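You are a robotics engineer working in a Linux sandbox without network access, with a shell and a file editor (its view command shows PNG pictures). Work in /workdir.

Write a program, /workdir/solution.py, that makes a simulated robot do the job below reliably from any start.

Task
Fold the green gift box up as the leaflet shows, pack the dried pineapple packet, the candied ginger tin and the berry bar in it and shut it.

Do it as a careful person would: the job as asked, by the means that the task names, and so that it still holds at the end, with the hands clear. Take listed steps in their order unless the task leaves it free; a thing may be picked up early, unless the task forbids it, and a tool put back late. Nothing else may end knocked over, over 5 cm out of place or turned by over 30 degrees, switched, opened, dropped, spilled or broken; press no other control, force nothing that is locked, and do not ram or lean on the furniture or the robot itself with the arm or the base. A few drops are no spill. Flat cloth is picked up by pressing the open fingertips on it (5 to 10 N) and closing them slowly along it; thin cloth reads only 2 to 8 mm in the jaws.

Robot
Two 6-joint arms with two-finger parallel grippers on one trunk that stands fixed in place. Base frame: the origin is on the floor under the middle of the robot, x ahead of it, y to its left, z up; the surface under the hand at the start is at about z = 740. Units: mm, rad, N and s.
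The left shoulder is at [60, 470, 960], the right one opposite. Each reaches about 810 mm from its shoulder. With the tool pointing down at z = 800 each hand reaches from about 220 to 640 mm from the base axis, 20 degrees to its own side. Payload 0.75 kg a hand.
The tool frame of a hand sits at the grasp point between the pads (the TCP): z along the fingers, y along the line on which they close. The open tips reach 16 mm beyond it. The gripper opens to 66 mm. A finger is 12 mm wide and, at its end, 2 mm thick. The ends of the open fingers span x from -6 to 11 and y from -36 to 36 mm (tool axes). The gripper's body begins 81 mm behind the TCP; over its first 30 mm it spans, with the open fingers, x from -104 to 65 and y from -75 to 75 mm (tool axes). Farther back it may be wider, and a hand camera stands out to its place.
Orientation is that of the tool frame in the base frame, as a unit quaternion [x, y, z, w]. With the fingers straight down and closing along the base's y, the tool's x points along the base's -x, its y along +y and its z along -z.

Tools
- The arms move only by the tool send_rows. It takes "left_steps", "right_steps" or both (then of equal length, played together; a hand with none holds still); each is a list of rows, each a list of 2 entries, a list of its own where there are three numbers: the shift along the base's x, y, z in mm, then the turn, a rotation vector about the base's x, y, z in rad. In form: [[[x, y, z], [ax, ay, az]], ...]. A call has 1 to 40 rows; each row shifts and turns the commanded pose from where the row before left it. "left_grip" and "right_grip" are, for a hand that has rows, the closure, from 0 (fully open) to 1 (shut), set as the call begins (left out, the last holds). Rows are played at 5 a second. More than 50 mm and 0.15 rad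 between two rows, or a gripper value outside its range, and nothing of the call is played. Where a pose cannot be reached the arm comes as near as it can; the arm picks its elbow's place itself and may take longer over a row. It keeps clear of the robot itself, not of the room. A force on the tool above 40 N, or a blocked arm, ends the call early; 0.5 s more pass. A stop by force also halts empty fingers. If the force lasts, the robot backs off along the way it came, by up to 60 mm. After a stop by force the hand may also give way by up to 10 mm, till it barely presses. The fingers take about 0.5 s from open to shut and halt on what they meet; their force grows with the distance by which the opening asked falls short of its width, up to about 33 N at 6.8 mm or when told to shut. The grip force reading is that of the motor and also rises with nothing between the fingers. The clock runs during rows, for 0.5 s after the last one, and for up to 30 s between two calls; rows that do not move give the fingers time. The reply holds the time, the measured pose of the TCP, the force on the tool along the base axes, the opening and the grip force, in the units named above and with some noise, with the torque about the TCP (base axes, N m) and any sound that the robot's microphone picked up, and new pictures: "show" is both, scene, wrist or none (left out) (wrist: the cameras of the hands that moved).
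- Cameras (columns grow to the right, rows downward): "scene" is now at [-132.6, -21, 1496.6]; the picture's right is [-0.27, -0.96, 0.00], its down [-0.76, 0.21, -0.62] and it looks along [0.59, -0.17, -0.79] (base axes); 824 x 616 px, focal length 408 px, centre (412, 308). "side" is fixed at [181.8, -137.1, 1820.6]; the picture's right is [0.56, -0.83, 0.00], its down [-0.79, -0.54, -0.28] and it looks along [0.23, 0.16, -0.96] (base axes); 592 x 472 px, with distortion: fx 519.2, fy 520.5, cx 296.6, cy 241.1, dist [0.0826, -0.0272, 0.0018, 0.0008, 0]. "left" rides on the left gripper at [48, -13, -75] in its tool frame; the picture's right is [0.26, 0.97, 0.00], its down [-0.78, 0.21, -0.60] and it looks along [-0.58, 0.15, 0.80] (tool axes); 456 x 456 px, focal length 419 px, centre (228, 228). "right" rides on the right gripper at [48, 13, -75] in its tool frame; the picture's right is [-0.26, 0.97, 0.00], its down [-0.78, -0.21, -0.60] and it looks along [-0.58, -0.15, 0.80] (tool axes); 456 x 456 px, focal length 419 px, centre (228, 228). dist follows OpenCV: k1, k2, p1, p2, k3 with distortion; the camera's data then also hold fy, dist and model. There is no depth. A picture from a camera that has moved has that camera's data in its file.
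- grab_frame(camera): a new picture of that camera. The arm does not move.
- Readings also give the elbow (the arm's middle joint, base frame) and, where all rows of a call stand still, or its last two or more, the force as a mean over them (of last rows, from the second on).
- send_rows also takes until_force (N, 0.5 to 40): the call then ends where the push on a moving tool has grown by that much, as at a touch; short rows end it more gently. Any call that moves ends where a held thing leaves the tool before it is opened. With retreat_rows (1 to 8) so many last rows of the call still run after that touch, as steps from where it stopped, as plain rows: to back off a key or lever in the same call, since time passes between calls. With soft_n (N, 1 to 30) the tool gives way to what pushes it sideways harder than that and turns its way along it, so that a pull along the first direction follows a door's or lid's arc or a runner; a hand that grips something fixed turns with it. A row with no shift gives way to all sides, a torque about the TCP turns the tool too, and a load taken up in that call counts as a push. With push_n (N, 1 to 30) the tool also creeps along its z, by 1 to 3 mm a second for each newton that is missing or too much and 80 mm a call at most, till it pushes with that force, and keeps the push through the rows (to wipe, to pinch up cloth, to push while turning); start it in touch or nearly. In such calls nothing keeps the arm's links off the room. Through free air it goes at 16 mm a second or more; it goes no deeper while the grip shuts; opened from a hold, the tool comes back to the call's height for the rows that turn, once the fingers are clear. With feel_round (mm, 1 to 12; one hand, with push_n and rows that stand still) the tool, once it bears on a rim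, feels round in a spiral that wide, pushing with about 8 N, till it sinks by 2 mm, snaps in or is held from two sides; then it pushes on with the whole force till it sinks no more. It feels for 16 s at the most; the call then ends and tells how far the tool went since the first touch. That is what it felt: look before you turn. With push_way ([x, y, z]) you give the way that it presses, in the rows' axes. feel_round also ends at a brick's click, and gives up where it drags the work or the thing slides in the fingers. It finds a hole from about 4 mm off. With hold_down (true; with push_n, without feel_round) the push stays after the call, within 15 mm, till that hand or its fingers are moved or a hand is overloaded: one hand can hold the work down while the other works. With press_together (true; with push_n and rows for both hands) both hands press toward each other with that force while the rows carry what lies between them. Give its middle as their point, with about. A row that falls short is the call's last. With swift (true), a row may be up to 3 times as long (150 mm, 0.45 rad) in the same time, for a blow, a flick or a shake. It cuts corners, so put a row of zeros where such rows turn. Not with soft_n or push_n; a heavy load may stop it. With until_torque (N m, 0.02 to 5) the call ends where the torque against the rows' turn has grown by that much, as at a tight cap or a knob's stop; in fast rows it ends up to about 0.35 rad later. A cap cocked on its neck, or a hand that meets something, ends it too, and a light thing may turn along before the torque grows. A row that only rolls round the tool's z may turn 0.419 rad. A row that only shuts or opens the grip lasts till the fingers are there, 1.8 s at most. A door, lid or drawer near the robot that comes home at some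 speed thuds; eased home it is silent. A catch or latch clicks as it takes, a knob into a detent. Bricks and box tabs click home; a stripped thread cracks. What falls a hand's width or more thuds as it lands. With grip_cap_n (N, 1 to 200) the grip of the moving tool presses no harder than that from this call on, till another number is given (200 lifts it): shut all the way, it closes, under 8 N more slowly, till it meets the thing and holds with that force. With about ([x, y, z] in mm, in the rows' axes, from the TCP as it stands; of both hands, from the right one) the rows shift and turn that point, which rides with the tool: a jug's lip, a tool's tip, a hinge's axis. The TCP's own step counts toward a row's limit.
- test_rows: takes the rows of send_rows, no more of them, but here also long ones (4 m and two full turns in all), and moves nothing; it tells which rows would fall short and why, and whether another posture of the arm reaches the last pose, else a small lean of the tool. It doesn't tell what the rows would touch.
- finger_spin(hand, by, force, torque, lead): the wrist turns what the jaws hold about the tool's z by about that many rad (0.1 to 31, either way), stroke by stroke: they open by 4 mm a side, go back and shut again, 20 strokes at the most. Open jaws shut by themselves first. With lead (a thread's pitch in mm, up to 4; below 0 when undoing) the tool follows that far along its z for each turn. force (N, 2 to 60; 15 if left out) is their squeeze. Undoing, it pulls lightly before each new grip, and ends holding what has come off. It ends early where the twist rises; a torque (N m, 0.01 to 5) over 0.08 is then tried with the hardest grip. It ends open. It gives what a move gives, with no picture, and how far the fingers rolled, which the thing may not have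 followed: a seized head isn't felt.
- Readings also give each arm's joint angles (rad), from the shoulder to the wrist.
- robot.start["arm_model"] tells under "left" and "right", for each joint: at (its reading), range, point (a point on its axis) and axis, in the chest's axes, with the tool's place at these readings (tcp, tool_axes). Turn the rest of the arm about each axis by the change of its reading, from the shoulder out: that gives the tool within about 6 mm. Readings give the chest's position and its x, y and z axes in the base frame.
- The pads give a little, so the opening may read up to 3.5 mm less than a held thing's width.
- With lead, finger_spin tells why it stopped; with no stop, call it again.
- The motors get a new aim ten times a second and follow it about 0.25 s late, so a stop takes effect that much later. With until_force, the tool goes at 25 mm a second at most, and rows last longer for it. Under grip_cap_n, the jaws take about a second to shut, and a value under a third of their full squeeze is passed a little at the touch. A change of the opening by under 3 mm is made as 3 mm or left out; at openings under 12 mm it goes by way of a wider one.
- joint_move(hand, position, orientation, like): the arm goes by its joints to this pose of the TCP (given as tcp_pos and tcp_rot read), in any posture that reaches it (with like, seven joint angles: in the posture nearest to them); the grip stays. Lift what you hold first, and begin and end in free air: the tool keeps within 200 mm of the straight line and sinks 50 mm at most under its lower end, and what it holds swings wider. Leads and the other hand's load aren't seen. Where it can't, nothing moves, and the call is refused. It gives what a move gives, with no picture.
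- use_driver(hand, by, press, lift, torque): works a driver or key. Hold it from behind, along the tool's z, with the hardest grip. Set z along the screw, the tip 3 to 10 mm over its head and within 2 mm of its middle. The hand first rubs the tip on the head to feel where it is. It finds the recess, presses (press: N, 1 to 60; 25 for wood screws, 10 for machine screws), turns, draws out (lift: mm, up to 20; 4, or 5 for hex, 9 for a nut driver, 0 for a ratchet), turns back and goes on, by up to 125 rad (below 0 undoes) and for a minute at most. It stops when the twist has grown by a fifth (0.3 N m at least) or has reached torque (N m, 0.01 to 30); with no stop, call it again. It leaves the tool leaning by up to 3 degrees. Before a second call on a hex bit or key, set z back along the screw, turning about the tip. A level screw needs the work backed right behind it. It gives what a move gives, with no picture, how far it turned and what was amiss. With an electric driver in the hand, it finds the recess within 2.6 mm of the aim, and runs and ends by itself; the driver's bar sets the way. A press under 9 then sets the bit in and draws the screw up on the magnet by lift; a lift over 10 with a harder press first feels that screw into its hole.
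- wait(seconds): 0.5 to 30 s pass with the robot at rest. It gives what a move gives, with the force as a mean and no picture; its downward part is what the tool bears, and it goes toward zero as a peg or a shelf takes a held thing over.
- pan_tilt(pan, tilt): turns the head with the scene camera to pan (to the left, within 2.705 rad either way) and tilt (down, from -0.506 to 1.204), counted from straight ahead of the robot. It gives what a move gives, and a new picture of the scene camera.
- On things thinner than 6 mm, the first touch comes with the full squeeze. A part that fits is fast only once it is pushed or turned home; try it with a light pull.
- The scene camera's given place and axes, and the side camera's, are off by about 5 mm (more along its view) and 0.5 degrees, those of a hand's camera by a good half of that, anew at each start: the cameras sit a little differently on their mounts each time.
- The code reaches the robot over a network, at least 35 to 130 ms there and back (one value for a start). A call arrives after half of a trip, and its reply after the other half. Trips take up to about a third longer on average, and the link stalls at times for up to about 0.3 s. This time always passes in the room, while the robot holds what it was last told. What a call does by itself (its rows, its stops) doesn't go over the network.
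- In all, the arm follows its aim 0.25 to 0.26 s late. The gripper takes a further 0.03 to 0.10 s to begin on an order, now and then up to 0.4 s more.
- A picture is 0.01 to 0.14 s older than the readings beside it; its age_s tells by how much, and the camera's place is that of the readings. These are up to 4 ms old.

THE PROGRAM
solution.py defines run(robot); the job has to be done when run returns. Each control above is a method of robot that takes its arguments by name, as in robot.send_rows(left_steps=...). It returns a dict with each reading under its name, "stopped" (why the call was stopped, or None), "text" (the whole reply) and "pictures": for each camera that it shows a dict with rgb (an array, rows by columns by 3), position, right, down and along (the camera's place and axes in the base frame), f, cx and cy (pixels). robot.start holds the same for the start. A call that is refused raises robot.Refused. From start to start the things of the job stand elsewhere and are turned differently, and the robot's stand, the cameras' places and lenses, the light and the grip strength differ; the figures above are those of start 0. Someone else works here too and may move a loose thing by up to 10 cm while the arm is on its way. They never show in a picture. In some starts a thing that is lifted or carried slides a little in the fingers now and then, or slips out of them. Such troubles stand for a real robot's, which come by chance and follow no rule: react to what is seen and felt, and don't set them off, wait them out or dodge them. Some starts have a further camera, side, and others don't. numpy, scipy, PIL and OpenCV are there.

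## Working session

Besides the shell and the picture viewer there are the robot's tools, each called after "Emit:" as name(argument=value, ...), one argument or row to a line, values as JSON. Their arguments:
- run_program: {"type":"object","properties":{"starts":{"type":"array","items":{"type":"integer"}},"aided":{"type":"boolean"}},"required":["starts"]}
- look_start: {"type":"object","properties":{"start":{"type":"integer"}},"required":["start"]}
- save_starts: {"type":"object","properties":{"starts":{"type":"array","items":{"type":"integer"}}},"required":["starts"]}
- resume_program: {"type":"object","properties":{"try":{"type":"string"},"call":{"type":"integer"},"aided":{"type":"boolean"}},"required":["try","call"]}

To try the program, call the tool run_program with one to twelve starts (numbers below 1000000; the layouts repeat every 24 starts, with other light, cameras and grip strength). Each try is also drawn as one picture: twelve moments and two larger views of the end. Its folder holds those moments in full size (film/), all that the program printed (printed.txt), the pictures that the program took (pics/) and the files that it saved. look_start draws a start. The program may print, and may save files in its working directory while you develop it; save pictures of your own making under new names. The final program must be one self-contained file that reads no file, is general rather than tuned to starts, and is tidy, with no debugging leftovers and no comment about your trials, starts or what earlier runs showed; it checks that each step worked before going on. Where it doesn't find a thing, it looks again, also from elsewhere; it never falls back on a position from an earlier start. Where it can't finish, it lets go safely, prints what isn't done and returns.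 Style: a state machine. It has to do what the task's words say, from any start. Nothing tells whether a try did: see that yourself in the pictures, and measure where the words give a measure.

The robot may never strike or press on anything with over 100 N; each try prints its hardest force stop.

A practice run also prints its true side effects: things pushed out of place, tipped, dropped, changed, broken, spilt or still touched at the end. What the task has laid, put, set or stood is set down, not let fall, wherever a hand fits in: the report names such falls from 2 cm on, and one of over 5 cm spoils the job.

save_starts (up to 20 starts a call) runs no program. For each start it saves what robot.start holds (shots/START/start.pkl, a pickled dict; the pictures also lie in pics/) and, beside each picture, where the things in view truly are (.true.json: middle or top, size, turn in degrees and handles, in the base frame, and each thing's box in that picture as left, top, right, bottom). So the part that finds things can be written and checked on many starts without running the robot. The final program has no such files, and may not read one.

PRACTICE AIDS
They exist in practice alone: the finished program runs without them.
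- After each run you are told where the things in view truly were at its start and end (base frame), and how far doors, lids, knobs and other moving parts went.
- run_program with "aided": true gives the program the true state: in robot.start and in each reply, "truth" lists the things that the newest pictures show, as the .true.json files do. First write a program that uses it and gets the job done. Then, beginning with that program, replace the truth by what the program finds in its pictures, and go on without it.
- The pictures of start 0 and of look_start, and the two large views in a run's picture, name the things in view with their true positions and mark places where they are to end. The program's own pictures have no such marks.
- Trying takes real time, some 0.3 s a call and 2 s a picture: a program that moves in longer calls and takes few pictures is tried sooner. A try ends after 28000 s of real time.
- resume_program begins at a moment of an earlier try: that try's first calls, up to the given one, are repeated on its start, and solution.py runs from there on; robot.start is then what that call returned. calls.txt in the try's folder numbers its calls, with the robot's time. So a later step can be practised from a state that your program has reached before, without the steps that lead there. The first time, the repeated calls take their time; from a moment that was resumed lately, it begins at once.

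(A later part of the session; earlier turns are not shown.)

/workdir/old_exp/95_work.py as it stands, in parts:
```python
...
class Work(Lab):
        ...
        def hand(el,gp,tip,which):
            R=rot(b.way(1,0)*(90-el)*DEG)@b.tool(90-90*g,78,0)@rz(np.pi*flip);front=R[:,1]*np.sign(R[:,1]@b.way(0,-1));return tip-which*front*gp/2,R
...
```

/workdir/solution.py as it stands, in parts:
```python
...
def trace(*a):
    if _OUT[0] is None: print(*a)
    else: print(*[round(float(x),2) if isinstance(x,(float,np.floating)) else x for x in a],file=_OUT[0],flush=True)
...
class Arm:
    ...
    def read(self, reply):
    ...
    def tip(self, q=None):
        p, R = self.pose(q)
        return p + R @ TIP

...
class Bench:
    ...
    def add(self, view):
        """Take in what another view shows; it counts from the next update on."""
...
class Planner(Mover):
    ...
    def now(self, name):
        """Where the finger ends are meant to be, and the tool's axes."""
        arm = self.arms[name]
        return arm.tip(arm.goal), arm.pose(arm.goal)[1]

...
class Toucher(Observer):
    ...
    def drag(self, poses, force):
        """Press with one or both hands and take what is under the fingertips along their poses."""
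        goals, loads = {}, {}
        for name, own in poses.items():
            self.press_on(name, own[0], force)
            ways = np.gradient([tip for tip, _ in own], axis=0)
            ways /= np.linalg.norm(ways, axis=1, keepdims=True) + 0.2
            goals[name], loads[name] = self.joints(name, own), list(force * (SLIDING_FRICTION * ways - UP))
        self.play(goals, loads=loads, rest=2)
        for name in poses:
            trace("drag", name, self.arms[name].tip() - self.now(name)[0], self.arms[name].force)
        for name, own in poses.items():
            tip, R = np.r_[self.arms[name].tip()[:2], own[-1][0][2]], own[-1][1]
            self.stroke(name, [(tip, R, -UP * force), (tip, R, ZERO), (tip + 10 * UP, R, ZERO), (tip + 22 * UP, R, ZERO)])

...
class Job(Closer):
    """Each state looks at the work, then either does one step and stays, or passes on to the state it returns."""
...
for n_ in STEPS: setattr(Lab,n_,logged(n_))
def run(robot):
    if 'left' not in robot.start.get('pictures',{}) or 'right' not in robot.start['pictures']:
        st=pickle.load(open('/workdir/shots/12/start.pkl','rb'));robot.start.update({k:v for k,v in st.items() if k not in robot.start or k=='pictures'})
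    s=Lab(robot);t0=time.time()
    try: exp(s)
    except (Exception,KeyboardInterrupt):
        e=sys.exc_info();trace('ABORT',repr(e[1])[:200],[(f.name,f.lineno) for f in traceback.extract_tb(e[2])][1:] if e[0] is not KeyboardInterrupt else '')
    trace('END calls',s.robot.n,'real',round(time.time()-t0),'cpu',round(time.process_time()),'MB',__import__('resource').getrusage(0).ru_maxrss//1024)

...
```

```bash
cd /workdir; cat src/32_things.py src/37_fit.py
```

```text
# ---------------------------------------------------------------- the goods and the bench

def rectangle(width, low, high):
    return np.array([(width / 2, low), (width / 2, high), (-width / 2, high), (-width / 2, low)])


def circle(diameter):
    return diameter / 2 * np.array([rz(a)[:2, 0] for a in np.arange(24) * np.pi / 12])


GOODS = PACKET, TIN, BAR = "pineapple packet", "ginger tin", "berry bar"
TIPPED = {name: name + " on its side" for name in GOODS}  # what they are called after a fall that leaves them so
KIND = {lying: name for name in GOODS for lying in (name, TIPPED[name])}
SIZE = {PACKET: vec(36, 74, 26), TIN: vec(44, 44, 26), BAR: vec(30, 76, 20)}
SIZE |= {TIPPED[name]: SIZE[name][::-1] for name in GOODS}
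SHAPE = {name: circle(44) if name == TIN else rectangle(size[0], -size[1] / 2, size[1] / 2) for name, size in SIZE.items()}
SIDE_COLOUR = {PACKET: (130, 100, 15), TIN: (110, 78, 48), BAR: (120, 28, 28)}
TOP_PATCHES = {
    PACKET: [(SHAPE[PACKET], (205, 170, 35)), (rectangle(36, 17, 37), (60, 130, 70))],
    TIN: [(SHAPE[TIN], (200, 190, 180)), (circle(38), (200, 70, 35)), (circle(22), (205, 110, 75))],
    BAR: [(SHAPE[BAR], (215, 200, 170)), (rectangle(28, -30, 30), (175, 40, 50)), (rectangle(8, -26, 26), (195, 115, 110))],
    TIPPED[PACKET]: [(SHAPE[TIPPED[PACKET]], (205, 170, 35))],
    TIPPED[TIN]: [(rectangle(26, -17, 17), (125, 118, 110)), (rectangle(26, -6, 6), (175, 168, 158))],
    TIPPED[BAR]: [(SHAPE[TIPPED[BAR]], (175, 40, 50))]}


def hues(rgb):
    """Colour features that light of another strength or cast only shifts."""
    level = np.log(np.float32(rgb) + 20)
    return np.stack([level[..., 0] - level[..., 1], level[..., 1] - level[..., 2], 0.7 * level[..., 1]], -1)


def draw_good(name, yaw, foot, ground, glare, scale, half):
    """One of the goods as a map of its top's level shows it; foot is where its bottom then seems to be."""
    drawing = np.full((4 * half + 2, 4 * half + 2, 3), ground, np.uint8)
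    layers = [(SHAPE[name], vec(*SIDE_COLOUR[KIND[name]]), foot * depth) for depth in (1, 0.66, 0.33)]
    layers += [(shape, colour + glare * (235 - vec(*colour)), (0, 0)) for shape, colour in TOP_PATCHES[name]]
    for shape, colour, shift in layers:
        corners = to_table(shape, np.r_[shift, yaw]) * 2 / scale + 2 * half + 0.5
        cv2.fillPoly(drawing, [np.int32(np.round(corners * 16))],
                     (colour * (ground.max() / 160) ** 0.7).tolist(), cv2.LINE_AA, 4)
    return cv2.GaussianBlur(cv2.resize(drawing, (2 * half + 1,) * 2, interpolation=cv2.INTER_AREA), (0, 0), 0.8)


def match_good(view, name, middle, radius, scale, yaws, base, border=None):
    """Best score and place (x, y, yaw) of one of the goods, lying flat within the radius of the middle.

    With a border, only so much of its surroundings counts."""
    height = SIZE[name][2]
    half, reach = int((SIZE[name][1] / 2 + 10) / scale), int((radius + SIZE[name][1] / 2 + 10) / scale)
    top = view.from_above(view.image, middle - reach * scale, (2 * reach + 1,) * 2, scale, base + height)
    seen = (top.max(2) > 60) | (np.ptp(top, axis=2) > 20)
    best = 0.0, np.r_[middle, 0]
    if seen.mean() < 0.05:
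        return best
    ground = np.median(top[seen], axis=0)
    top[~seen] = ground
    noise = np.random.default_rng(0).normal(0, 0.04, top.shape).astype(np.float32)
    features, foot = hues(top) + noise, (view.at[:2] - middle) * height / (view.at[2] - base)
    grid = np.dstack(np.meshgrid(*[np.arange(-half, half + 1) * scale] * 2))
    for yaw in [0.0] if name == TIN else yaws:
        mask = border and np.uint8(outside(SHAPE[name], to_local(grid, vec(0, 0, yaw))) < border)
        for glare in (0, 0.35):
            drawing = hues(draw_good(name, yaw, foot, ground, glare, scale, half))
            _, score, _, where = cv2.minMaxLoc(cv2.matchTemplate(features, drawing, cv2.TM_CCOEFF_NORMED, mask=mask))
            if score > best[0]:
                best = score, np.r_[middle + (np.array(where) + half - reach) * scale, yaw]
    return best


def find_good(view, name, middle, radius, base=TABLE):
    """Search for one of the goods, first coarsely, then finely. Gives the score and the place."""
    _, place = match_good(view, name, np.array(middle[:2], float), radius, 2.5, np.arange(0, 360, 15) * DEG, base)
    _, place = match_good(view, name, place[:2], 20, 2.0, np.arange(0, 360, 10) * DEG, base)
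    return match_good(view, name, place[:2], 5, 0.8, place[2] + np.arange(-9, 10, 1.5) * DEG, base)


def find_again(view, name, place, radius, base=TABLE):
    """Search for one of the goods near a place, turned much as it is there, and maybe close beside other things."""
    _, place = match_good(view, name, place[:2], radius, 2.0, place[2] + np.arange(-20, 21, 10) * DEG, base)
    return match_good(view, name, place[:2], 5, 0.8, place[2] + np.arange(-9, 10, 1.5) * DEG, base, 6)


def good_surface(name, place, base=TABLE):
    outline = to_table(along_polygon(SHAPE[name], 5)[0], place)
    rings = [(outline, z) for z in np.linspace(0, SIZE[name][2], 4)] + [((outline + place[:2]) / 2, SIZE[name][2])]
    return np.vstack([np.column_stack([ring, np.full(len(ring), base + z)]) for ring, z in rings])


# The wooden parts holder with its steel posts, which mirror the table: blocks counted from its purple marker.
HOLDER_BLOCKS = np.array([[(-115, -50, 0), (85, 50, 24)], [(45, -50, 0), (85, 50, 36)], [(-102, -12, 0), (2, 12, 58)],
                          [(59, -34, 0), (73, -20, 180)], [(59, 20, 0), (73, 34, 180)]], float)


class Bench:
    """The heights of what stands on the table, carved out of views of the bare wood and of the flat blank."""

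    CELL, CORNER, CELLS = 6.0, vec(170, -660), (100, 205)
    LEVELS = np.arange(4, 90, 8.0)

    def __init__(self, scene, blank, goods):
        self.blank, self.goods = blank, dict(goods)  # the places in which they were first found
        self.cells = np.dstack(np.meshgrid(*(self.CORNER[k] + self.CELL * np.arange(self.CELLS[k]) for k in (0, 1))))
        profile = np.log(np.median(self.mapped(scene, scene.image[..., 0], 0)[40:180], axis=0) + 10)
        self.near_edge = self.cells[0, 1 + np.argmax(profile[2:40] - profile[:38]), 0]
        self.solid = np.array([self.cells[..., 0] > self.near_edge + 2 * self.CELL] * len(self.LEVELS))
        self.red = self.shades = 0  # how much of the float's red, and of the markers' colours, was seen in each place
        self.add(scene)
        self.update()

    def mapped(self, view, image, z):
        return view.from_above(image, self.CORNER, self.CELLS, self.CELL, TABLE + z)

    def add(self, view):
        """Take in what another view shows; it counts from the next update on."""
        bare = view.bare_mask(self.blank)
        for level, z in zip(self.solid, self.LEVELS):
            level &= self.mapped(view, bare, z) < 128
        steep = np.linalg.norm(self.cells - view.at[:2], axis=2) < 1.3 * (view.at[2] - TABLE)
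        self.red += steep * self.mapped(view, np.float32(view.greenness < -0.36), 12)
        red, green, blue = np.moveaxis(view.image / (view.image.sum(2, keepdims=True) + 30), 2, 0)
        shades = np.dstack([np.minimum(red, blue) - green - 0.01, green - red, np.minimum(green - 2.2 * blue, green - 0.7 * red)])
        self.shades += (view.from_above(shades.clip(0, 0.06), self.CORNER, 3 * np.array(self.CELLS), 2, TABLE + 46)
                        * np.kron(steep, np.ones((3, 3), bool))[..., None])

    def update(self):
        """Work out the heights. The red float's stem is too thin to be carved, so all of the float counts as tall."""
        x, y = np.moveaxis(self.cells, 2, 0)
        from_goods = np.min([x + 999] + [outside(SHAPE[name], to_local(self.cells, place))
                                         for name, place in self.goods.items()], axis=0)
        solid = self.solid & (from_goods > 14)
        solid[3:] &= np.cumprod(solid[3:], axis=0) > 0
        height = cv2.morphologyEx((solid * (self.LEVELS[:, None, None] + 6)).max(0), cv2.MORPH_OPEN, np.ones((3, 3)))
        red = cv2.dilate(np.uint8(self.red > 1.5), np.ones((3, 3))) > 0
        height[(height > 0) & (from_goods > 36) & red] = self.LEVELS[-1] + 6
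        holder = self.find_holder()
        for low, high in HOLDER_BLOCKS if holder is not None else []:
            local = to_local(self.cells, holder)
            inside = ((local > low[:2] - 3) & (local < high[:2] + 3)).all(2)
            height[inside] = np.maximum(height[inside], high[2])
        self.free = self.CELL * (cv2.distanceTransform(np.uint8(height == 0), cv2.DIST_L2, 5) - 0.5)
        lowest = cv2.erode(height, np.ones((3, 3)))
        sparse = np.indices(x.shape).sum(0) % 2 == 0
        self.points = np.vstack([
            np.column_stack([x[shown], y[shown], TABLE + np.minimum(z, height[shown])])
            for z in np.arange(10, 210, 12) for shown in [(height > z - 12) & (height > 0) & (lowest <= z) & sparse]])

    def find_holder(self):
        """Place of the holder's purple marker, with x pointing away from its green and yellow ones; or None."""
        purple, green, yellow = np.moveaxis(cv2.GaussianBlur(self.shades, (0, 0), 3), 2, 0)
        v, u = np.unravel_index(np.argsort(purple, axis=None)[-1500:], purple.shape)
        spots, yaws = np.column_stack([u, v])[:, None], np.arange(0, 360, 2) * DEG
        back = -np.column_stack([np.cos(yaws), np.sin(yaws)])
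        row = sample(purple, spots) ** 2 * sample(green, spots + 25 * back).clip(0, 0.12) * sample(yellow, spots + 50 * back)
        spot, yaw = np.unravel_index(np.argmax(row), row.shape)
        return np.r_[self.CORNER + 2 * spots[spot, 0], yaws[yaw]] if row.max() ** 0.25 > 0.006 else None

    def room(self, points):
        """How far points of the table's top lie from the nearest thing on it."""
        return sample(self.free, (np.asarray(points)[..., :2] - self.CORNER) / self.CELL)


# ---------------------------------------------------------------- finding the half-folded box in pictures

BORDER_STEP = 5.0
TURNS = 12        # directions in which edges are looked for
EDGE_HALF = 0.03  # contrast at which an edge counts half
EDGE_BASE = 0.25  # an edge of the box that counts less than this speaks against it
AREA_WEIGHT = 0.06


def panel_borders():
    """Points on the panels' borders: their panel, their place in the flat blank, their way, whether on its crease."""
    rows = []
    for index, (name, (parent, crease, outward, outline)) in enumerate(PANELS.items()):
        children = [np.float32(panel[3]) for panel in PANELS.values() if panel[0] == name]
        for point, normal in zip(*along_polygon(outline, BORDER_STEP)):
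            if all(cv2.pointPolygonTest(child, tuple(point), True) < -1 for child in children):
                rows.append((index, np.r_[point, 0], vec(-normal[1], normal[0], 0), abs((point - crease) @ outward) < 0.5))
    return [np.array(column) for column in zip(*rows)]


def panel_map():
    """Which panel lies at each millimetre of the flat blank, counted from (-256, -256)."""
    image = np.full((512, 512), -1, np.int16)
    for index, panel in enumerate(PANELS.values()):
        cv2.fillPoly(image, [np.int32(np.round(panel[3])) + 256], index)
    return image


BORDER_PANEL, BORDER_AT, BORDER_WAY, BORDER_CREASED = panel_borders()
PANEL_MAP = panel_map()


class Shape:
    """A box's panels and their borders in space."""

    def __init__(self, box):
        self.box = box
        self.turns, self.shifts = (np.array(column) for column in zip(*map(box.frame, PANELS)))
        self.points = np.einsum("nij,nj->ni", self.turns[BORDER_PANEL], BORDER_AT) + self.shifts[BORDER_PANEL]

    def details(self):
        """The borders' ways, the borders in each panel's frame, which of them are edges, and the panels' outlines."""
        folded = abs(np.array([self.box.angles[name] for name in PANELS])) > 20
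        return (np.einsum("nij,nj->ni", self.turns[BORDER_PANEL], BORDER_WAY),
                np.float32((self.points - self.shifts[:, None]) @ self.turns).transpose(2, 0, 1).copy(),
                folded[BORDER_PANEL] | ~BORDER_CREASED, [self.box.outline(name) for name in PANELS])

    def in_sight(self, eye):
        """Which of the edges no panel hides from the eye."""
        _, (x, y, z), edges, _ = self.details
        ex, ey, ez = np.float32(np.einsum("pi,pij->jp", eye - self.shifts, self.turns))[..., None]
        panel, point = np.nonzero((z * np.sign(ez) < -1.0) & edges)
        t = ez[panel, 0] / (ez[panel, 0] - z[panel, point])
        u, v = (np.int32(e[panel, 0] * (1 - t) + own[panel, point] * t + 256.5).clip(0, 511) for e, own in ((ex, x), (ey, y)))
        seen = edges.copy()
        seen[point[PANEL_MAP[v, u] == panel]] = False
        return seen


def crowding(pixels, normals, lengths):
    """For each piece of an edge in a picture, how many edges run along it there, its own included."""
    a, b = cKDTree(pixels).query_pairs(7, output_type="ndarray").T
    apart = pixels[a] - pixels[b]
    across, along = abs((apart * normals[a]).sum(1)), abs(apart[:, 0] * normals[a, 1] - apart[:, 1] * normals[a, 0])
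    shared = ((lengths[a] + lengths[b]) / 2 - along).clip(0, np.minimum(lengths[a], lengths[b]))
    shared *= (2 - across / 2).clip(0, 1) * (abs((normals[a] * normals[b]).sum(1)) > 0.93)
    return 1 + (np.bincount(a, shared, len(pixels)) + np.bincount(b, shared, len(pixels))) / lengths


class Sight:
    """What one view tells about the card: where it is green, and where it has edges in each direction."""

    def __init__(self, view, hidden=()):
        self.view = view
        self.clear = np.ones(view.greenness.shape, np.uint8)
        for points in hidden:
            cv2.fillConvexPoly(self.clear, cv2.convexHull(np.int32(view.project(points))), 0)
        self.clear = cv2.erode(self.clear, np.ones((11, 11)), borderValue=0)
        red, green, blue = cv2.split(view.image)
        self.card = np.clip(np.minimum(view.greenness - 0.02, (green - blue) / (green + blue + 20)) / 0.06, -1, 1) * self.clear
        gain = cv2.dilate(np.uint8(self.card > 0.5), np.ones((7, 7))) * self.clear / (cv2.GaussianBlur(green, (0, 0), 3) + 20)
        y, x = np.float32(np.mgrid[-5:6, -5:6])
        self.edges, self.near_edges = (np.zeros((TURNS, *green.shape), kind) for kind in (np.float32, np.float16))
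        for k in range(TURNS):
            c, s = np.float32((np.cos(k * np.pi / TURNS), np.sin(k * np.pi / TURNS)))
            kernel = (x * c + y * s) * np.exp(-((x * c + y * s) / 1.1) ** 2 - ((y * c - x * s) / 3.6) ** 2)
            self.edges[k] = gain * cv2.magnitude(*(cv2.filter2D(channel, -1, kernel / abs(kernel).sum())
                                                   for channel in (green, 1.5 * (green - red))))
            beside = np.maximum(*(cv2.warpAffine(self.edges[k], np.array([[1, 0, d * c], [0, 1, d * s]]), green.shape[::-1])
                                  for d in (-1, 1)))
            ridge = (self.edges[k] > beside) * self.edges[k] ** 2
            self.near_edges[k] = cv2.GaussianBlur(cv2.dilate(ridge / (ridge + EDGE_HALF ** 2), np.ones((3, 3))), (0, 0), 1.2)
        self.near_edges -= 0.5 * np.roll(self.near_edges, TURNS // 2, 0)

    def borders(self, shape):
        """The shape's edges that this view shows: their indices, pixels, normals, direction numbers and lengths."""
        index = np.nonzero(shape.in_sight(self.view.at))[0]
        pixels = self.view.project(shape.points[index])
        u, v = np.int32(pixels + 0.5).clip(0, np.array(self.clear.shape[::-1]) - 1).T
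        index, pixels = index[self.clear[v, u] > 0], pixels[self.clear[v, u] > 0]
        ways = self.view.project(shape.points[index] + shape.details[0][index]) - pixels
        lengths = np.hypot(*ways.T) + 1e-6
        normals = ways[:, ::-1] * (1, -1) / lengths[:, None]
        turns = np.int32(np.round(np.arctan2(normals[:, 1], normals[:, 0]) * TURNS / np.pi)) % TURNS
        return index, pixels, normals, turns, lengths * BORDER_STEP / crowding(pixels, normals, lengths * BORDER_STEP)

    def silhouette(self, shape):
        mask = np.zeros(self.clear.shape, np.uint8)
        for outline in shape.details[3]:
            cv2.fillConvexPoly(mask, np.int32(self.view.project(outline) * 8 + 0.5), 1, shift=3)
        return mask

    def score(self, shape):
        """How well the shape explains this view."""
        mask = self.silhouette(shape)
        _, pixels, _, turns, lengths = self.borders(shape)
        u, v = np.int32(pixels + 0.5).T
        return (AREA_WEIGHT * cv2.mean(self.card, mask)[0] * cv2.countNonZero(mask)
                + lengths @ (self.near_edges[turns, v, u] - EDGE_BASE))

    def matches(self, shape, nudged, reach):
        """For the shape's edges in view: how they move with each nudge, how far off the picture's edges lie, and weights."""
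        index, pixels, normals, turns, lengths = self.borders(shape)
        shifts = np.linspace(-2, 2, 41) * reach
        at = pixels[:, None] + normals[:, None] * shifts[:, None] + np.outer(turns, (0, len(self.clear)))[:, None]
        strength = sample(self.edges.reshape(-1, self.clear.shape[1]), at)
        peaks = np.pad((strength[:, 1:-1] >= strength[:, 2:]) & (strength[:, 1:-1] >= strength[:, :-2]), ((0, 0), (1, 1)))
        worth = peaks * strength / (strength + 2 * EDGE_HALF) * np.exp(-0.5 * (shifts / reach) ** 2)
        slopes = ((self.view.project(nudged[:, index]) - pixels) * normals).sum(2).T
        return slopes, shifts[worth.argmax(1)], lengths / 5 * worth.max(1) ** 2

    def agreement(self, shape):
        """The share of the shape's silhouette that runs along a border of the green."""
        mask, kernel = self.silhouette(shape), np.ones((7, 7), np.uint8)
        inside, outside = cv2.erode(mask, kernel), cv2.dilate(mask, kernel)
        rings = [self.card[(cv2.dilate(inside, None) > inside) & (self.clear > 0)],
                 -self.card[(cv2.erode(outside, None) < outside) & (self.clear > 0)]]
        return min(np.mean(ring > 0) if len(ring) else 0 for ring in rings)


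def ways_to_bend(box, name):
    """The changes of crease angles that are tried for one panel."""
    angles, part = box.angles, name.split()[-1]
    low, high, step = {"floor": (0, 30, 3), "front": (0, 120, 3), "back": (0, 111, 3), "lid": (-100, 96, 2),
                       "tuck": (-30, 125, 5), "wing": (-10, 125, 4), "ear": (-20, 125, 5), "outer": (0, 96, 2),
                       "top": (0, 0, 1), "inner": (0, 91, 3)}[part]
    for angle in range(low, high, step):
        if part == "floor":  # with its back wall bent only a little, the box may tip onto it
            if angles["back"] < 40:
                yield {name: angle, "back": angles["back"] + angle - angles[name], "front": angles["front"] - angle + angles[name]}
        elif part == "inner":
            yield {name: angle, PANELS[name][0]: angle}
        elif part != "ear" or angles[name.split()[0] + " outer"] < 70:
            yield {name: angle}
        if part == "back":
            yield {name: angle, "lid": angles["lid"] + angles[name] - angle}


class BoxFinder:
    """Fits the box to several views. The fixed creases keep the angles of the guesses."""

    def __init__(self, sights, guesses, fixed):
        self.sights, self.guesses = sights, guesses
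        self.free = [name for name in PANELS if name not in fixed]

    def score(self, box):
        surprises = sum(all(abs(box.angles[name] - guess.angles[name]) > 10 for guess in self.guesses) for name in PANELS)
        shape = Shape(box)
        return sum(sight.score(shape) for sight in self.sights) - 6 * surprises

    def slid(self, box, shift, turn):
        """The box at the place, within a shift and a turn of its own, where it covers the most green."""
        middle = np.r_[box.place[:2], 0]
        points = (box.surface()[::16] - middle) @ rz(box.place[2])
        shifts = np.mgrid[-shift:shift + 1:12, -shift:shift + 1:12, :1].reshape(3, -1).T + middle
        cards, best = [cv2.GaussianBlur(sight.card, (0, 0), 3) for sight in self.sights], (-np.inf, None)
        for yaw in box.place[2] + np.arange(-turn, turn + 1, 8) * DEG:
            pixels = (np.float32(sight.view.project(shifts[:, None] + points @ rz(yaw).T)) for sight in self.sights)
            scores = sum(cv2.remap(card, own, None, cv2.INTER_NEAREST).sum(1) for card, own in zip(cards, pixels))
            if scores.max() > best[0]:
                best = scores.max(), np.r_[shifts[scores.argmax(), :2], wrap(yaw)]
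        return box.moved(best[1])

    def refined(self, box, reaches):
        """The box shifted, turned and bent until its edges lie on those of the pictures."""
        def shape_at(values):
            return Shape(Box(values[:3] * (1, 1, DEG), box.angles | dict(zip(self.free, values[3:]))))

        first = values = np.r_[box.place / (1, 1, DEG), [box.angles[name] for name in self.free]]
        size = np.r_[30, 30, 15, [1e-3 if name == "floor" and box.angles[name] < 2 else 4 for name in self.free]]
        for reach in reaches:
            shape = shape_at(values)
            nudged = np.array([shape_at(values + step).points for step in 0.1 * np.eye(len(values))])
            slopes, misses, weights = map(np.concatenate, zip(*[sight.matches(shape, nudged, reach) for sight in self.sights]))
            slopes, step = slopes / 0.1, np.zeros(len(values))
            for _ in range(4):
                weight = weights / (1 + (2 * (misses - slopes @ step) / reach) ** 2) / reach
                step = np.linalg.solve(slopes.T * weight @ slopes + np.diag(size ** -2.0),
                                       slopes.T * weight @ misses + (first - values) / size ** 2)
            values = values + step
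        return shape_at(values).box

    def find(self, shift, turn):
        """The box that explains the views best, within a shift and a turn of the guesses."""
        starts = self.guesses + [self.slid(guess, shift, turn) for guess in self.guesses]
        box = max((self.refined(start, (8, 6, 4, 3, 2)) for start in starts), key=self.score)
        best = self.score(box)
        for _ in range(4):
            before = best
            for name in self.free:
                other = max(map(box.bent, ways_to_bend(box, name)), key=self.score, default=box)
                if abs(other.angles[name] - box.angles[name]) > 3:
                    other = self.refined(other, (4, 3, 2))
                    if self.score(other) > best + 1:
                        box, best = other, self.score(other)
            if best < before + 30:
                break
        return self.refined(box, (2, 1.5, 1.5))
```

```bash
cd /workdir; cat > fin.py <<'E'
import glob,re
HEAD='''"""Folds the green gift box, packs the pineapple packet, the ginger tin and the berry bar in it, and shuts it.

The job is a state machine (class Job):

    survey -> align -> front_and_back -> ears -> sides -> fill -> lid -> finish

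The box is modelled as hinged panels. Before each step a state fits that model to the pictures of the head and hand
cameras and picks the next step from the angles it measures, so a step that did not work is done again. The arms are
calibrated on the flat blank, because their readings are some millimetres and degrees off. Card springs back, so each
crease is bent well past square and held there for a moment.

Units: mm, N and s; rad, but degrees for creases and for the lean of a hand.
"""
'''
TAIL='''

def run(robot):
    Job(robot).run()
'''
body=''.join(open(f).read() for f in sorted(glob.glob('/workdir/src/[1-5]*.py')))
body=body.replace('''        for name in poses:
            trace("drag", name, self.arms[name].tip() - self.now(name)[0], self.arms[name].force)
''','')
body='\n'.join(l for l in body.split('\n') if not l.strip().startswith('trace('))
body=re.sub(r'\n+(# -{20,})',r'\n\n\n\1',body)
body=re.sub(r'\n{4,}','\n\n\n',body).rstrip('\n')+'\n'
open('/workdir/solution.py','w').write(HEAD+body+TAIL)
E
python3 fin.py; python3 -m py_compile solution.py; grep -n "trace\|truth\|pickle\|open(" solution.py; wc -l solution.py; python3 -m pyflakes solution.py 2>&1 | head; awk 'length>130' solution.py | wc -l; awk '{ if (length>m) m=length } END {print m}' solution.py
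```

```text
2650 solution.py
python3.13: No module named pyflakes
3
132
```

```bash
cd /workdir; cat > unused.py <<'E'
import ast,re,collections
src=open('/workdir/solution.py').read();t=ast.parse(src)
words=collections.Counter(re.findall(r'[A-Za-z_]\w*',src))
names=set()
for n in ast.walk(t):
    if isinstance(n,(ast.FunctionDef,ast.ClassDef)): names.add(n.name)
    if isinstance(n,ast.Name) and isinstance(n.ctx,ast.Store): names.add(n.id)
    if isinstance(n,ast.Attribute) and isinstance(n.ctx,ast.Store): names.add(n.attr)
    if isinstance(n,ast.arg): names.add(n.arg)
    if isinstance(n,ast.alias): names.add(n.asname or n.name)
print('once',[n for n in names if words[n]<2])
for f in ast.walk(t):
    if isinstance(f,ast.FunctionDef):
        st={n.id for n in ast.walk(f) if isinstance(n,ast.Name) and isinstance(n.ctx,ast.Store)}|{a.arg for a in f.args.args}
        ld={n.id for n in ast.walk(f) if isinstance(n,ast.Name) and isinstance(n.ctx,ast.Load)}
        u=st-ld-{'_','self'}
        if u: print(f.name,u)
E
python3 unused.py; awk 'length>128 {print FILENAME":"FNR": "length}' solution.py
```

```text
once ['CREASES']
panel_borders {'parent'}
add {'level'}
solution.py:458: 132
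solution.py:822: 130
solution.py:1135: 131
solution.py:1266: 130
solution.py:1894: 129
solution.py:1954: 129
solution.py:2015: 130
solution.py:2180: 132
solution.py:2431: 129
```

Emit:
run_program(
  starts=[5016,5017,5018,5019,5020,5021,5022,5023,5024,5025,5026,5027],
)

```text
start 5016: the program ran to its end; ended at 1747 s after 709 calls; force stops 0; side effects: none; picture: runs/101_start5016/film.png
truly, at the start (base frame, mm): green gift box middle [401.0, -179.0, 741.0], turned 171.0 degrees; dried pineapple packet middle [274.0, 81.0, 753.0], turned 158.0 degrees; green gift box inside top [400.0, -183.0, 742.0], turned 171.0 degrees; candied ginger tin middle [413.0, 166.0, 753.0], turned -12.0 degrees; berry bar middle [552.0, 23.0, 750.0], turned 62.0 degrees; chard marker middle [365.0, 275.0, 775.0], turned -90.0 degrees; filler cap middle [280.0, 240.0, 749.0], turned -90.0 degrees; green gift box right outer wall middle [291.0, -161.0, 741.0], turned to -0.0 degrees (shut 90.0, open 0.0); kale marker middle [415.0, 275.0, 775.0], turned -90.0 degrees; lamp post middle [531.0, 248.0, 835.0], turned -90.0 degrees; green gift box right wall top middle [264.0, -156.0, 741.0], turned to -0.0 degrees (shut 90.0, open 0.0); green gift box right front ear middle [309.0, -88.0, 741.0], turned to -0.0 degrees (shut 90.0, open 0.0); green gift box right inner wall middle [238.0, -152.0, 741.0], turned to -0.0 degrees (shut 90.0, open 0.0); green gift box right back ear middle [285.0, -235.0, 741.0], turned to 0.0 degrees (shut 90.0, open 0.0); green gift box front wall middle [413.0, -104.0, 741.0], turned to 0.0 degrees (shut 90.0, open 0.0); basil marker middle [465.0, 275.0, 775.0], turned -90.0 degrees
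truly, at the end (base frame, mm): green gift box middle [363.0, 28.0, 741.0], turned -90.0 degrees; dried pineapple packet middle [363.0, 25.0, 755.0], turned 90.0 degrees; green gift box inside top [367.0, 28.0, 742.0], turned -90.0 degrees; candied ginger tin middle [365.0, -26.0, 755.0], turned 19.0 degrees; berry bar middle [366.0, 72.0, 752.0], turned 90.0 degrees; chard marker middle [365.0, 275.0, 775.0], turned -90.0 degrees; level float middle [275.0, 315.0, 781.0], turned -90.0 degrees; kale marker middle [415.0, 275.0, 775.0], turned -90.0 degrees; filler cap middle [280.0, 240.0, 749.0], turned -90.0 degrees; green gift box left wall top middle [363.0, 112.0, 791.0], turned to 90.4 degrees (shut 90.0, open 0.0); basil marker middle [465.0, 275.0, 775.0], turned -90.0 degrees; lamp post middle [531.0, 248.0, 835.0], turned -90.0 degrees; lamp post middle [531.0, 302.0, 835.0], turned -90.0 degrees; green gift box left front ear middle [333.0, 112.0, 765.0], turned to 89.4 degrees (shut 90.0, open 0.0); green gift box left outer wall middle [363.0, 114.0, 766.0], turned to 89.5 degrees (shut 90.0, open 0.0); green gift box left lid wing middle [362.0, 106.0, 771.0], turned to 88.8 degrees (shut 90.0, open 0.0)
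truly, parts that move: green gift box right outer wall turns from 90 (shut) to 0 (open) degrees: -0 at the start, -1 to 90.5 on the way, 89.5 at the end; green gift box right wall top turns from 90 (shut) to 0 (open) degrees: -0 at the start, -0.5 to 102.3 on the way, 95 at the end; green gift box right front ear turns from 90 (shut) to 0 (open) degrees: -0 at the start, -23.2 to 152 on the way, 89.4 at the end; green gift box right inner wall turns from 90 (shut) to 0 (open) degrees: -0 at the start, -0 to 108.4 on the way, 84.2 at the end; green gift box right back ear turns from 90 (shut) to 0 (open) degrees: 0 at the start, -19.5 to 151.3 on the way, 89.5 at the end; green gift box front wall turns from 90 (shut) to 0 (open) degrees: 0 at the start, -0.2 to 151 on the way, 89.1 at the end; green gift box right lid wing turns from 90 (shut) to 0 (open) degrees: 0 at the start, 0 to 148.4 on the way, 88.8 at the end; green gift box lid turns from 90 (shut) to 0 (open) degrees: -0 at the start, -84.5 to 90.9 on the way, 90.9 at the end
Trouble while trying to bring the flat box to the work place: the berry bar is not where it was
Done: the box is folded, packed and shut

start 5017: the program ran to its end; ended at 1784 s after 727 calls; force stops 0; side effects: none; picture: runs/101_start5017/film.png
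truly, at the start (base frame, mm): green gift box middle [383.0, -311.0, 741.0], turned -135.0 degrees; dried pineapple packet middle [336.0, 113.0, 753.0], turned 71.0 degrees; green gift box inside top [386.0, -314.0, 742.0], turned -135.0 degrees; candied ginger tin middle [601.0, 30.0, 753.0], turned -96.0 degrees; berry bar middle [275.0, -17.0, 750.0], turned 93.0 degrees; green gift box back wall middle [437.0, -365.0, 741.0], turned to -0.0 degrees (shut 90.0, open 0.0); green gift box right back ear middle [362.0, -438.0, 741.0], turned to 0.0 degrees (shut 90.0, open 0.0); green gift box right outer wall middle [305.0, -390.0, 741.0], turned to -0.0 degrees (shut 90.0, open 0.0); green gift box right wall top middle [286.0, -409.0, 741.0], turned to -0.0 degrees (shut 90.0, open 0.0); green gift box lid middle [490.0, -417.0, 741.0], turned to -0.0 degrees (shut 90.0, open 0.0); green gift box right lid wing middle [424.0, -486.0, 741.0], turned to 0.0 degrees (shut 90.0, open 0.0); green gift box right inner wall middle [267.0, -428.0, 741.0], turned to -0.0 degrees (shut 90.0, open 0.0); green gift box front wall middle [329.0, -258.0, 741.0], turned to 0.0 degrees (shut 90.0, open 0.0); green gift box right front ear middle [256.0, -334.0, 741.0], turned to -0.0 degrees (shut 90.0, open 0.0); green gift box left back ear middle [510.0, -288.0, 741.0], turned to 0.0 degrees (shut 90.0, open 0.0); green gift box left outer wall middle [461.0, -232.0, 741.0], turned to -0.0 degrees (shut 90.0, open 0.0)
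truly, at the end (base frame, mm): green gift box middle [363.0, 31.0, 741.0], turned -90.0 degrees; dried pineapple packet middle [365.0, 26.0, 755.0], turned 89.0 degrees; green gift box inside top [367.0, 31.0, 742.0], turned -90.0 degrees; candied ginger tin middle [367.0, -21.0, 755.0], turned -112.0 degrees; berry bar middle [364.0, 73.0, 752.0], turned -91.0 degrees; chard marker middle [365.0, 225.0, 775.0], turned -90.0 degrees; level float middle [275.0, 265.0, 781.0], turned -90.0 degrees; kale marker middle [415.0, 225.0, 775.0], turned -90.0 degrees; filler cap middle [280.0, 190.0, 749.0], turned -90.0 degrees; green gift box left wall top middle [364.0, 115.0, 791.0], turned to 92.8 degrees (shut 90.0, open 0.0); lamp post middle [531.0, 252.0, 835.0], turned -90.0 degrees; basil marker middle [465.0, 225.0, 775.0], turned -90.0 degrees; lamp post middle [531.0, 198.0, 835.0], turned -90.0 degrees; green gift box left front ear middle [334.0, 115.0, 765.0], turned to 89.4 degrees (shut 90.0, open 0.0); green gift box left outer wall middle [364.0, 117.0, 766.0], turned to 89.5 degrees (shut 90.0, open 0.0); green gift box left lid wing middle [363.0, 109.0, 771.0], turned to 88.8 degrees (shut 90.0, open 0.0)
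truly, parts that move: green gift box back wall turns from 90 (shut) to 0 (open) degrees: -0 at the start, -3.3 to 145.8 on the way, 91 at the end; green gift box right back ear turns from 90 (shut) to 0 (open) degrees: 0 at the start, -18.7 to 151.8 on the way, 89.5 at the end; green gift box right outer wall turns from 90 (shut) to 0 (open) degrees: -0 at the start, -3.3 to 90.3 on the way, 89.5 at the end; green gift box right wall top turns from 90 (shut) to 0 (open) degrees: -0 at the start, -0.6 to 100.6 on the way, 96.3 at the end; green gift box lid turns from 90 (shut) to 0 (open) degrees: -0 at the start, -85.6 to 91.3 on the way, 91.3 at the end; green gift box right lid wing turns from 90 (shut) to 0 (open) degrees: 0 at the start, 0 to 148.6 on the way, 88.8 at the end; green gift box right inner wall turns from 90 (shut) to 0 (open) degrees: -0 at the start, -0 to 96.8 on the way, 82.8 at the end; green gift box front wall turns from 90 (shut) to 0 (open) degrees: 0 at the start, 0 to 149.1 on the way, 89.3 at the end
Done: the box is folded, packed and shut

start 5018: the program ran to its end; ended at 1661 s after 689 calls; force stops 0; side effects: none; picture: runs/101_start5018/film.png
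truly, at the start (base frame, mm): green gift box middle [346.0, -117.0, 741.0], turned -50.0 degrees; dried pineapple packet middle [583.0, 198.0, 753.0], turned 57.0 degrees; green gift box inside top [349.0, -115.0, 742.0], turned -50.0 degrees; candied ginger tin middle [258.0, 305.0, 753.0], turned -146.0 degrees; berry bar middle [475.0, 267.0, 750.0], turned -52.0 degrees; lamp post middle [531.0, 398.0, 835.0], turned -90.0 degrees; lamp post middle [531.0, 452.0, 835.0], turned -90.0 degrees; kale marker middle [415.0, 425.0, 775.0], turned -90.0 degrees; basil marker middle [465.0, 425.0, 775.0], turned -90.0 degrees; chard marker middle [365.0, 425.0, 775.0], turned -90.0 degrees; parts holder middle [450.0, 425.0, 758.0], turned -90.0 degrees; green gift box left outer wall middle [274.0, -32.0, 741.0], turned to -0.0 degrees (shut 90.0, open 0.0); green gift box left front ear middle [221.0, -84.0, 741.0], turned to -0.0 degrees (shut 90.0, open 0.0); green gift box left wall top middle [257.0, -11.0, 741.0], turned to -0.0 degrees (shut 90.0, open 0.0); green gift box left inner wall middle [239.0, 9.0, 741.0], turned to -0.0 degrees (shut 90.0, open 0.0); green gift box front wall middle [288.0, -166.0, 741.0], turned to 0.0 degrees (shut 90.0, open 0.0)
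truly, at the end (base frame, mm): green gift box middle [365.0, 33.0, 741.0], turned -90.0 degrees; dried pineapple packet middle [365.0, 29.0, 755.0], turned 91.0 degrees; green gift box inside top [369.0, 33.0, 742.0], turned -90.0 degrees; candied ginger tin middle [365.0, -16.0, 755.0], turned 123.0 degrees; berry bar middle [362.0, 74.0, 752.0], turned -90.0 degrees; green gift box left wall top middle [365.0, 117.0, 791.0], turned to 92.1 degrees (shut 90.0, open 0.0); vent cap middle [420.0, -375.0, 750.0], turned -90.0 degrees; chard marker middle [365.0, 425.0, 775.0], turned -90.0 degrees; filler cap middle [280.0, 390.0, 749.0], turned -90.0 degrees; green gift box left front ear middle [335.0, 117.0, 765.0], turned to 89.4 degrees (shut 90.0, open 0.0); green gift box left outer wall middle [365.0, 119.0, 766.0], turned to 89.5 degrees (shut 90.0, open 0.0); green gift box left lid wing middle [364.0, 111.0, 771.0], turned to 88.8 degrees (shut 90.0, open 0.0); green gift box left inner wall middle [365.0, 114.0, 767.0], turned to 87.1 degrees (shut 90.0, open 0.0); kale marker middle [415.0, 425.0, 775.0], turned -90.0 degrees; green gift box left back ear middle [393.0, 117.0, 764.0], turned to 89.4 degrees (shut 90.0, open 0.0); lamp post middle [531.0, 398.0, 835.0], turned -90.0 degrees
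truly, parts that move: green gift box left outer wall turns from 90 (shut) to 0 (open) degrees: -0 at the start, -1.2 to 90.5 on the way, 89.5 at the end; green gift box left front ear turns from 90 (shut) to 0 (open) degrees: -0 at the start, -20.5 to 152.2 on the way, 89.4 at the end; green gift box left wall top turns from 90 (shut) to 0 (open) degrees: -0 at the start, -0.7 to 100.2 on the way, 92.1 at the end; green gift box left inner wall turns from 90 (shut) to 0 (open) degrees: -0 at the start, -0 to 105.6 on the way, 87.1 at the end; green gift box front wall turns from 90 (shut) to 0 (open) degrees: 0 at the start, 0 to 150 on the way, 89.1 at the end; green gift box left back ear turns from 90 (shut) to 0 (open) degrees: 0 at the start, -5.4 to 151.6 on the way, 89.4 at the end; green gift box right front ear turns from 90 (shut) to 0 (open) degrees: -0 at the start, -20.5 to 152.1 on the way, 89.4 at the end; green gift box right outer wall turns from 90 (shut) to 0 (open) degrees: -0 at the start, -0.7 to 90.5 on the way, 89.5 at the end
Trouble while trying to pack the goods: the pineapple packet is not where it was
Done: the box is folded, packed and shut

start 5019: the program ran to its end; ended at 1734 s after 709 calls; force stops 0; side effects: none; picture: runs/101_start5019/film.png
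truly, at the start (base frame, mm): green gift box middle [401.0, -45.0, 741.0], turned -129.0 degrees; dried pineapple packet middle [550.0, 142.0, 753.0], turned -151.0 degrees; green gift box inside top [404.0, -48.0, 742.0], turned -129.0 degrees; candied ginger tin middle [443.0, 284.0, 753.0], turned 6.0 degrees; berry bar middle [624.0, 274.0, 750.0], turned -106.0 degrees; green gift box right outer wall middle [330.0, -131.0, 741.0], turned to -0.0 degrees (shut 90.0, open 0.0); lamp post middle [581.0, 348.0, 835.0], turned -90.0 degrees; green gift box right front ear middle [277.0, -79.0, 741.0], turned to -0.0 degrees (shut 90.0, open 0.0); green gift box front wall middle [343.0, 3.0, 741.0], turned to 0.0 degrees (shut 90.0, open 0.0); lamp post middle [581.0, 402.0, 835.0], turned -90.0 degrees; green gift box right wall top middle [313.0, -152.0, 741.0], turned to -0.0 degrees (shut 90.0, open 0.0); green gift box right inner wall middle [296.0, -172.0, 741.0], turned to -0.0 degrees (shut 90.0, open 0.0); green gift box right back ear middle [391.0, -174.0, 741.0], turned to 0.0 degrees (shut 90.0, open 0.0); green gift box back wall middle [460.0, -93.0, 741.0], turned to -0.0 degrees (shut 90.0, open 0.0); chard marker middle [415.0, 375.0, 775.0], turned -90.0 degrees; kale marker middle [465.0, 375.0, 775.0], turned -90.0 degrees
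truly, at the end (base frame, mm): green gift box middle [364.0, 32.0, 741.0], turned -91.0 degrees; dried pineapple packet middle [362.0, 26.0, 755.0], turned 90.0 degrees; green gift box inside top [368.0, 32.0, 742.0], turned -91.0 degrees; candied ginger tin middle [361.0, -15.0, 755.0], turned -128.0 degrees; berry bar middle [362.0, 73.0, 752.0], turned 90.0 degrees; filler cap middle [330.0, 340.0, 749.0], turned -90.0 degrees; green gift box left wall top middle [365.0, 116.0, 791.0], turned to 92.2 degrees (shut 90.0, open 0.0); chard marker middle [415.0, 375.0, 775.0], turned -90.0 degrees; level float middle [325.0, 415.0, 781.0], turned -90.0 degrees; green gift box left front ear middle [336.0, 116.0, 765.0], turned to 89.4 degrees (shut 90.0, open 0.0); green gift box left outer wall middle [365.0, 118.0, 766.0], turned to 89.5 degrees (shut 90.0, open 0.0); green gift box left lid wing middle [364.0, 110.0, 771.0], turned to 88.8 degrees (shut 90.0, open 0.0); green gift box left inner wall middle [365.0, 113.0, 767.0], turned to 87.0 degrees (shut 90.0, open 0.0); kale marker middle [465.0, 375.0, 775.0], turned -90.0 degrees; green gift box left back ear middle [394.0, 116.0, 764.0], turned to 89.4 degrees (shut 90.0, open 0.0); vent cap middle [470.0, -425.0, 750.0], turned -90.0 degrees
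truly, parts that move: green gift box right outer wall turns from 90 (shut) to 0 (open) degrees: -0 at the start, -1 to 90.5 on the way, 89.5 at the end; green gift box right front ear turns from 90 (shut) to 0 (open) degrees: -0 at the start, -17.9 to 151.4 on the way, 89.4 at the end; green gift box front wall turns from 90 (shut) to 0 (open) degrees: 0 at the start, 0 to 149.1 on the way, 89.4 at the end; green gift box right wall top turns from 90 (shut) to 0 (open) degrees: -0 at the start, -0.5 to 103.1 on the way, 96 at the end; green gift box right inner wall turns from 90 (shut) to 0 (open) degrees: -0 at the start, -0.1 to 95.4 on the way, 84 at the end; green gift box right back ear turns from 90 (shut) to 0 (open) degrees: 0 at the start, -17.3 to 152.8 on the way, 89.5 at the end; green gift box back wall turns from 90 (shut) to 0 (open) degrees: -0 at the start, -3.3 to 145.3 on the way, 91 at the end; green gift box right lid wing turns from 90 (shut) to 0 (open) degrees: 0 at the start, 0 to 146.9 on the way, 87.8 at the end
Done: the box is folded, packed and shut

start 5020: the program ran to its end; ended at 1772 s after 711 calls; force stops 0; side effects: none; picture: runs/101_start5020/film.png
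truly, at the start (base frame, mm): green gift box middle [433.0, -91.0, 741.0], turned 109.0 degrees; dried pineapple packet middle [260.0, 214.0, 753.0], turned -127.0 degrees; green gift box inside top [429.0, -93.0, 742.0], turned 109.0 degrees; candied ginger tin middle [285.0, 102.0, 753.0], turned -44.0 degrees; berry bar middle [529.0, 95.0, 750.0], turned 135.0 degrees; green gift box back wall middle [361.0, -116.0, 741.0], turned to -0.0 degrees (shut 90.0, open 0.0); green gift box lid middle [290.0, -140.0, 741.0], turned to -0.0 degrees (shut 90.0, open 0.0); green gift box right back ear middle [328.0, -16.0, 741.0], turned to 0.0 degrees (shut 90.0, open 0.0); green gift box right lid wing middle [257.0, -50.0, 741.0], turned to 0.0 degrees (shut 90.0, open 0.0); green gift box right outer wall middle [397.0, 14.0, 741.0], turned to -0.0 degrees (shut 90.0, open 0.0); green gift box left back ear middle [396.0, -215.0, 741.0], turned to 0.0 degrees (shut 90.0, open 0.0); green gift box tuck flap middle [222.0, -163.0, 741.0], turned to -0.0 degrees (shut 90.0, open 0.0); green gift box left lid wing middle [319.0, -231.0, 741.0], turned to 0.0 degrees (shut 90.0, open 0.0); green gift box right wall top middle [388.0, 39.0, 741.0], turned to -0.0 degrees (shut 90.0, open 0.0); green gift box right inner wall middle [380.0, 65.0, 741.0], turned to -0.0 degrees (shut 90.0, open 0.0); green gift box left outer wall middle [468.0, -197.0, 741.0], turned to -0.0 degrees (shut 90.0, open 0.0)
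truly, at the end (base frame, mm): green gift box middle [369.0, 33.0, 741.0], turned -91.0 degrees; dried pineapple packet middle [371.0, 25.0, 755.0], turned -91.0 degrees; green gift box inside top [373.0, 33.0, 742.0], turned -91.0 degrees; candied ginger tin middle [367.0, -23.0, 755.0], turned -136.0 degrees; berry bar middle [370.0, 70.0, 752.0], turned 89.0 degrees; chard marker middle [365.0, 325.0, 775.0], turned -90.0 degrees; filler cap middle [280.0, 290.0, 749.0], turned -90.0 degrees; kale marker middle [415.0, 325.0, 775.0], turned -90.0 degrees; green gift box left wall top middle [370.0, 116.0, 791.0], turned to 92.3 degrees (shut 90.0, open 0.0); level float middle [275.0, 365.0, 781.0], turned -90.0 degrees; lamp post middle [531.0, 298.0, 835.0], turned -90.0 degrees; basil marker middle [465.0, 325.0, 775.0], turned -90.0 degrees; green gift box left front ear middle [341.0, 117.0, 765.0], turned to 89.4 degrees (shut 90.0, open 0.0); green gift box left outer wall middle [370.0, 119.0, 766.0], turned to 89.5 degrees (shut 90.0, open 0.0); green gift box left lid wing middle [369.0, 111.0, 771.0], turned to 88.8 degrees (shut 90.0, open 0.0); green gift box left inner wall middle [370.0, 114.0, 767.0], turned to 86.8 degrees (shut 90.0, open 0.0)
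truly, parts that move: green gift box back wall turns from 90 (shut) to 0 (open) degrees: -0 at the start, -3.4 to 138.3 on the way, 91.1 at the end; green gift box lid turns from 90 (shut) to 0 (open) degrees: -0 at the start, -140 to 91.2 on the way, 91.2 at the end; green gift box right back ear turns from 90 (shut) to 0 (open) degrees: 0 at the start, -2.5 to 154.1 on the way, 89.5 at the end; green gift box right lid wing turns from 90 (shut) to 0 (open) degrees: 0 at the start, 0 to 147.3 on the way, 88.8 at the end; green gift box right outer wall turns from 90 (shut) to 0 (open) degrees: -0 at the start, -1 to 90.5 on the way, 89.5 at the end; green gift box left back ear turns from 90 (shut) to 0 (open) degrees: 0 at the start, -2.4 to 151.5 on the way, 89.4 at the end; green gift box tuck flap turns from 90 (shut) to 0 (open) degrees: -0 at the start, -20.3 to 122.4 on the way, 88.3 at the end; green gift box left lid wing turns from 90 (shut) to 0 (open) degrees: 0 at the start, 0 to 148.1 on the way, 88.8 at the end
Done: the box is folded, packed and shut

start 5021: the program ran to its end; ended at 1760 s after 730 calls; force stops 0; side effects: none; picture: runs/101_start5021/film.png
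truly, at the start (base frame, mm): green gift box middle [361.0, -3.0, 741.0], turned -119.0 degrees; dried pineapple packet middle [524.0, 235.0, 753.0], turned -118.0 degrees; green gift box inside top [364.0, -5.0, 742.0], turned -119.0 degrees; candied ginger tin middle [405.0, 254.0, 753.0], turned -177.0 degrees; berry bar middle [605.0, 304.0, 750.0], turned 3.0 degrees; lamp post middle [531.0, 348.0, 835.0], turned -90.0 degrees; lamp post middle [531.0, 402.0, 835.0], turned -90.0 degrees; kale marker middle [415.0, 375.0, 775.0], turned -90.0 degrees; chard marker middle [365.0, 375.0, 775.0], turned -90.0 degrees; basil marker middle [465.0, 375.0, 775.0], turned -90.0 degrees; parts holder middle [450.0, 375.0, 758.0], turned -90.0 degrees; green gift box right outer wall middle [307.0, -100.0, 741.0], turned to -0.0 degrees (shut 90.0, open 0.0); filler cap middle [280.0, 340.0, 749.0], turned -90.0 degrees; green gift box right back ear middle [375.0, -131.0, 741.0], turned to 0.0 degrees (shut 90.0, open 0.0); green gift box right wall top middle [294.0, -124.0, 741.0], turned to -0.0 degrees (shut 90.0, open 0.0); green gift box back wall middle [427.0, -40.0, 741.0], turned to -0.0 degrees (shut 90.0, open 0.0)
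truly, at the end (base frame, mm): green gift box middle [362.0, 33.0, 741.0], turned -91.0 degrees; dried pineapple packet middle [360.0, 27.0, 755.0], turned -91.0 degrees; green gift box inside top [366.0, 33.0, 742.0], turned -91.0 degrees; candied ginger tin middle [367.0, -14.0, 755.0], turned 94.0 degrees; berry bar middle [361.0, 72.0, 752.0], turned 89.0 degrees; chard marker middle [365.0, 375.0, 775.0], turned -90.0 degrees; filler cap middle [280.0, 340.0, 749.0], turned -90.0 degrees; kale marker middle [415.0, 375.0, 775.0], turned -90.0 degrees; green gift box left wall top middle [363.0, 116.0, 791.0], turned to 93.1 degrees (shut 90.0, open 0.0); lamp post middle [531.0, 348.0, 835.0], turned -90.0 degrees; level float middle [275.0, 415.0, 781.0], turned -90.0 degrees; basil marker middle [465.0, 375.0, 775.0], turned -90.0 degrees; green gift box left front ear middle [334.0, 117.0, 765.0], turned to 89.4 degrees (shut 90.0, open 0.0); green gift box left outer wall middle [363.0, 119.0, 766.0], turned to 89.5 degrees (shut 90.0, open 0.0); green gift box left lid wing middle [362.0, 111.0, 771.0], turned to 88.8 degrees (shut 90.0, open 0.0); green gift box left inner wall middle [363.0, 114.0, 766.0], turned to 86.1 degrees (shut 90.0, open 0.0)
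truly, parts that move: green gift box right outer wall turns from 90 (shut) to 0 (open) degrees: -0 at the start, -0.7 to 90.5 on the way, 89.5 at the end; green gift box right back ear turns from 90 (shut) to 0 (open) degrees: 0 at the start, -18.1 to 152.4 on the way, 89.5 at the end; green gift box right wall top turns from 90 (shut) to 0 (open) degrees: -0 at the start, -0.7 to 103.4 on the way, 96.4 at the end; green gift box back wall turns from 90 (shut) to 0 (open) degrees: -0 at the start, -3.3 to 145.5 on the way, 91.1 at the end; green gift box right front ear turns from 90 (shut) to 0 (open) degrees: -0 at the start, -27.3 to 151.9 on the way, 89.4 at the end; green gift box right inner wall turns from 90 (shut) to 0 (open) degrees: -0 at the start, -0 to 96.2 on the way, 82.8 at the end; green gift box front wall turns from 90 (shut) to 0 (open) degrees: 0 at the start, 0 to 152.5 on the way, 89.3 at the end; green gift box left front ear turns from 90 (shut) to 0 (open) degrees: -0 at the start, -27.3 to 152.1 on the way, 89.4 at the end
Trouble while trying to pack the goods: the pineapple packet is not where it was
Done: the box is folded, packed and shut

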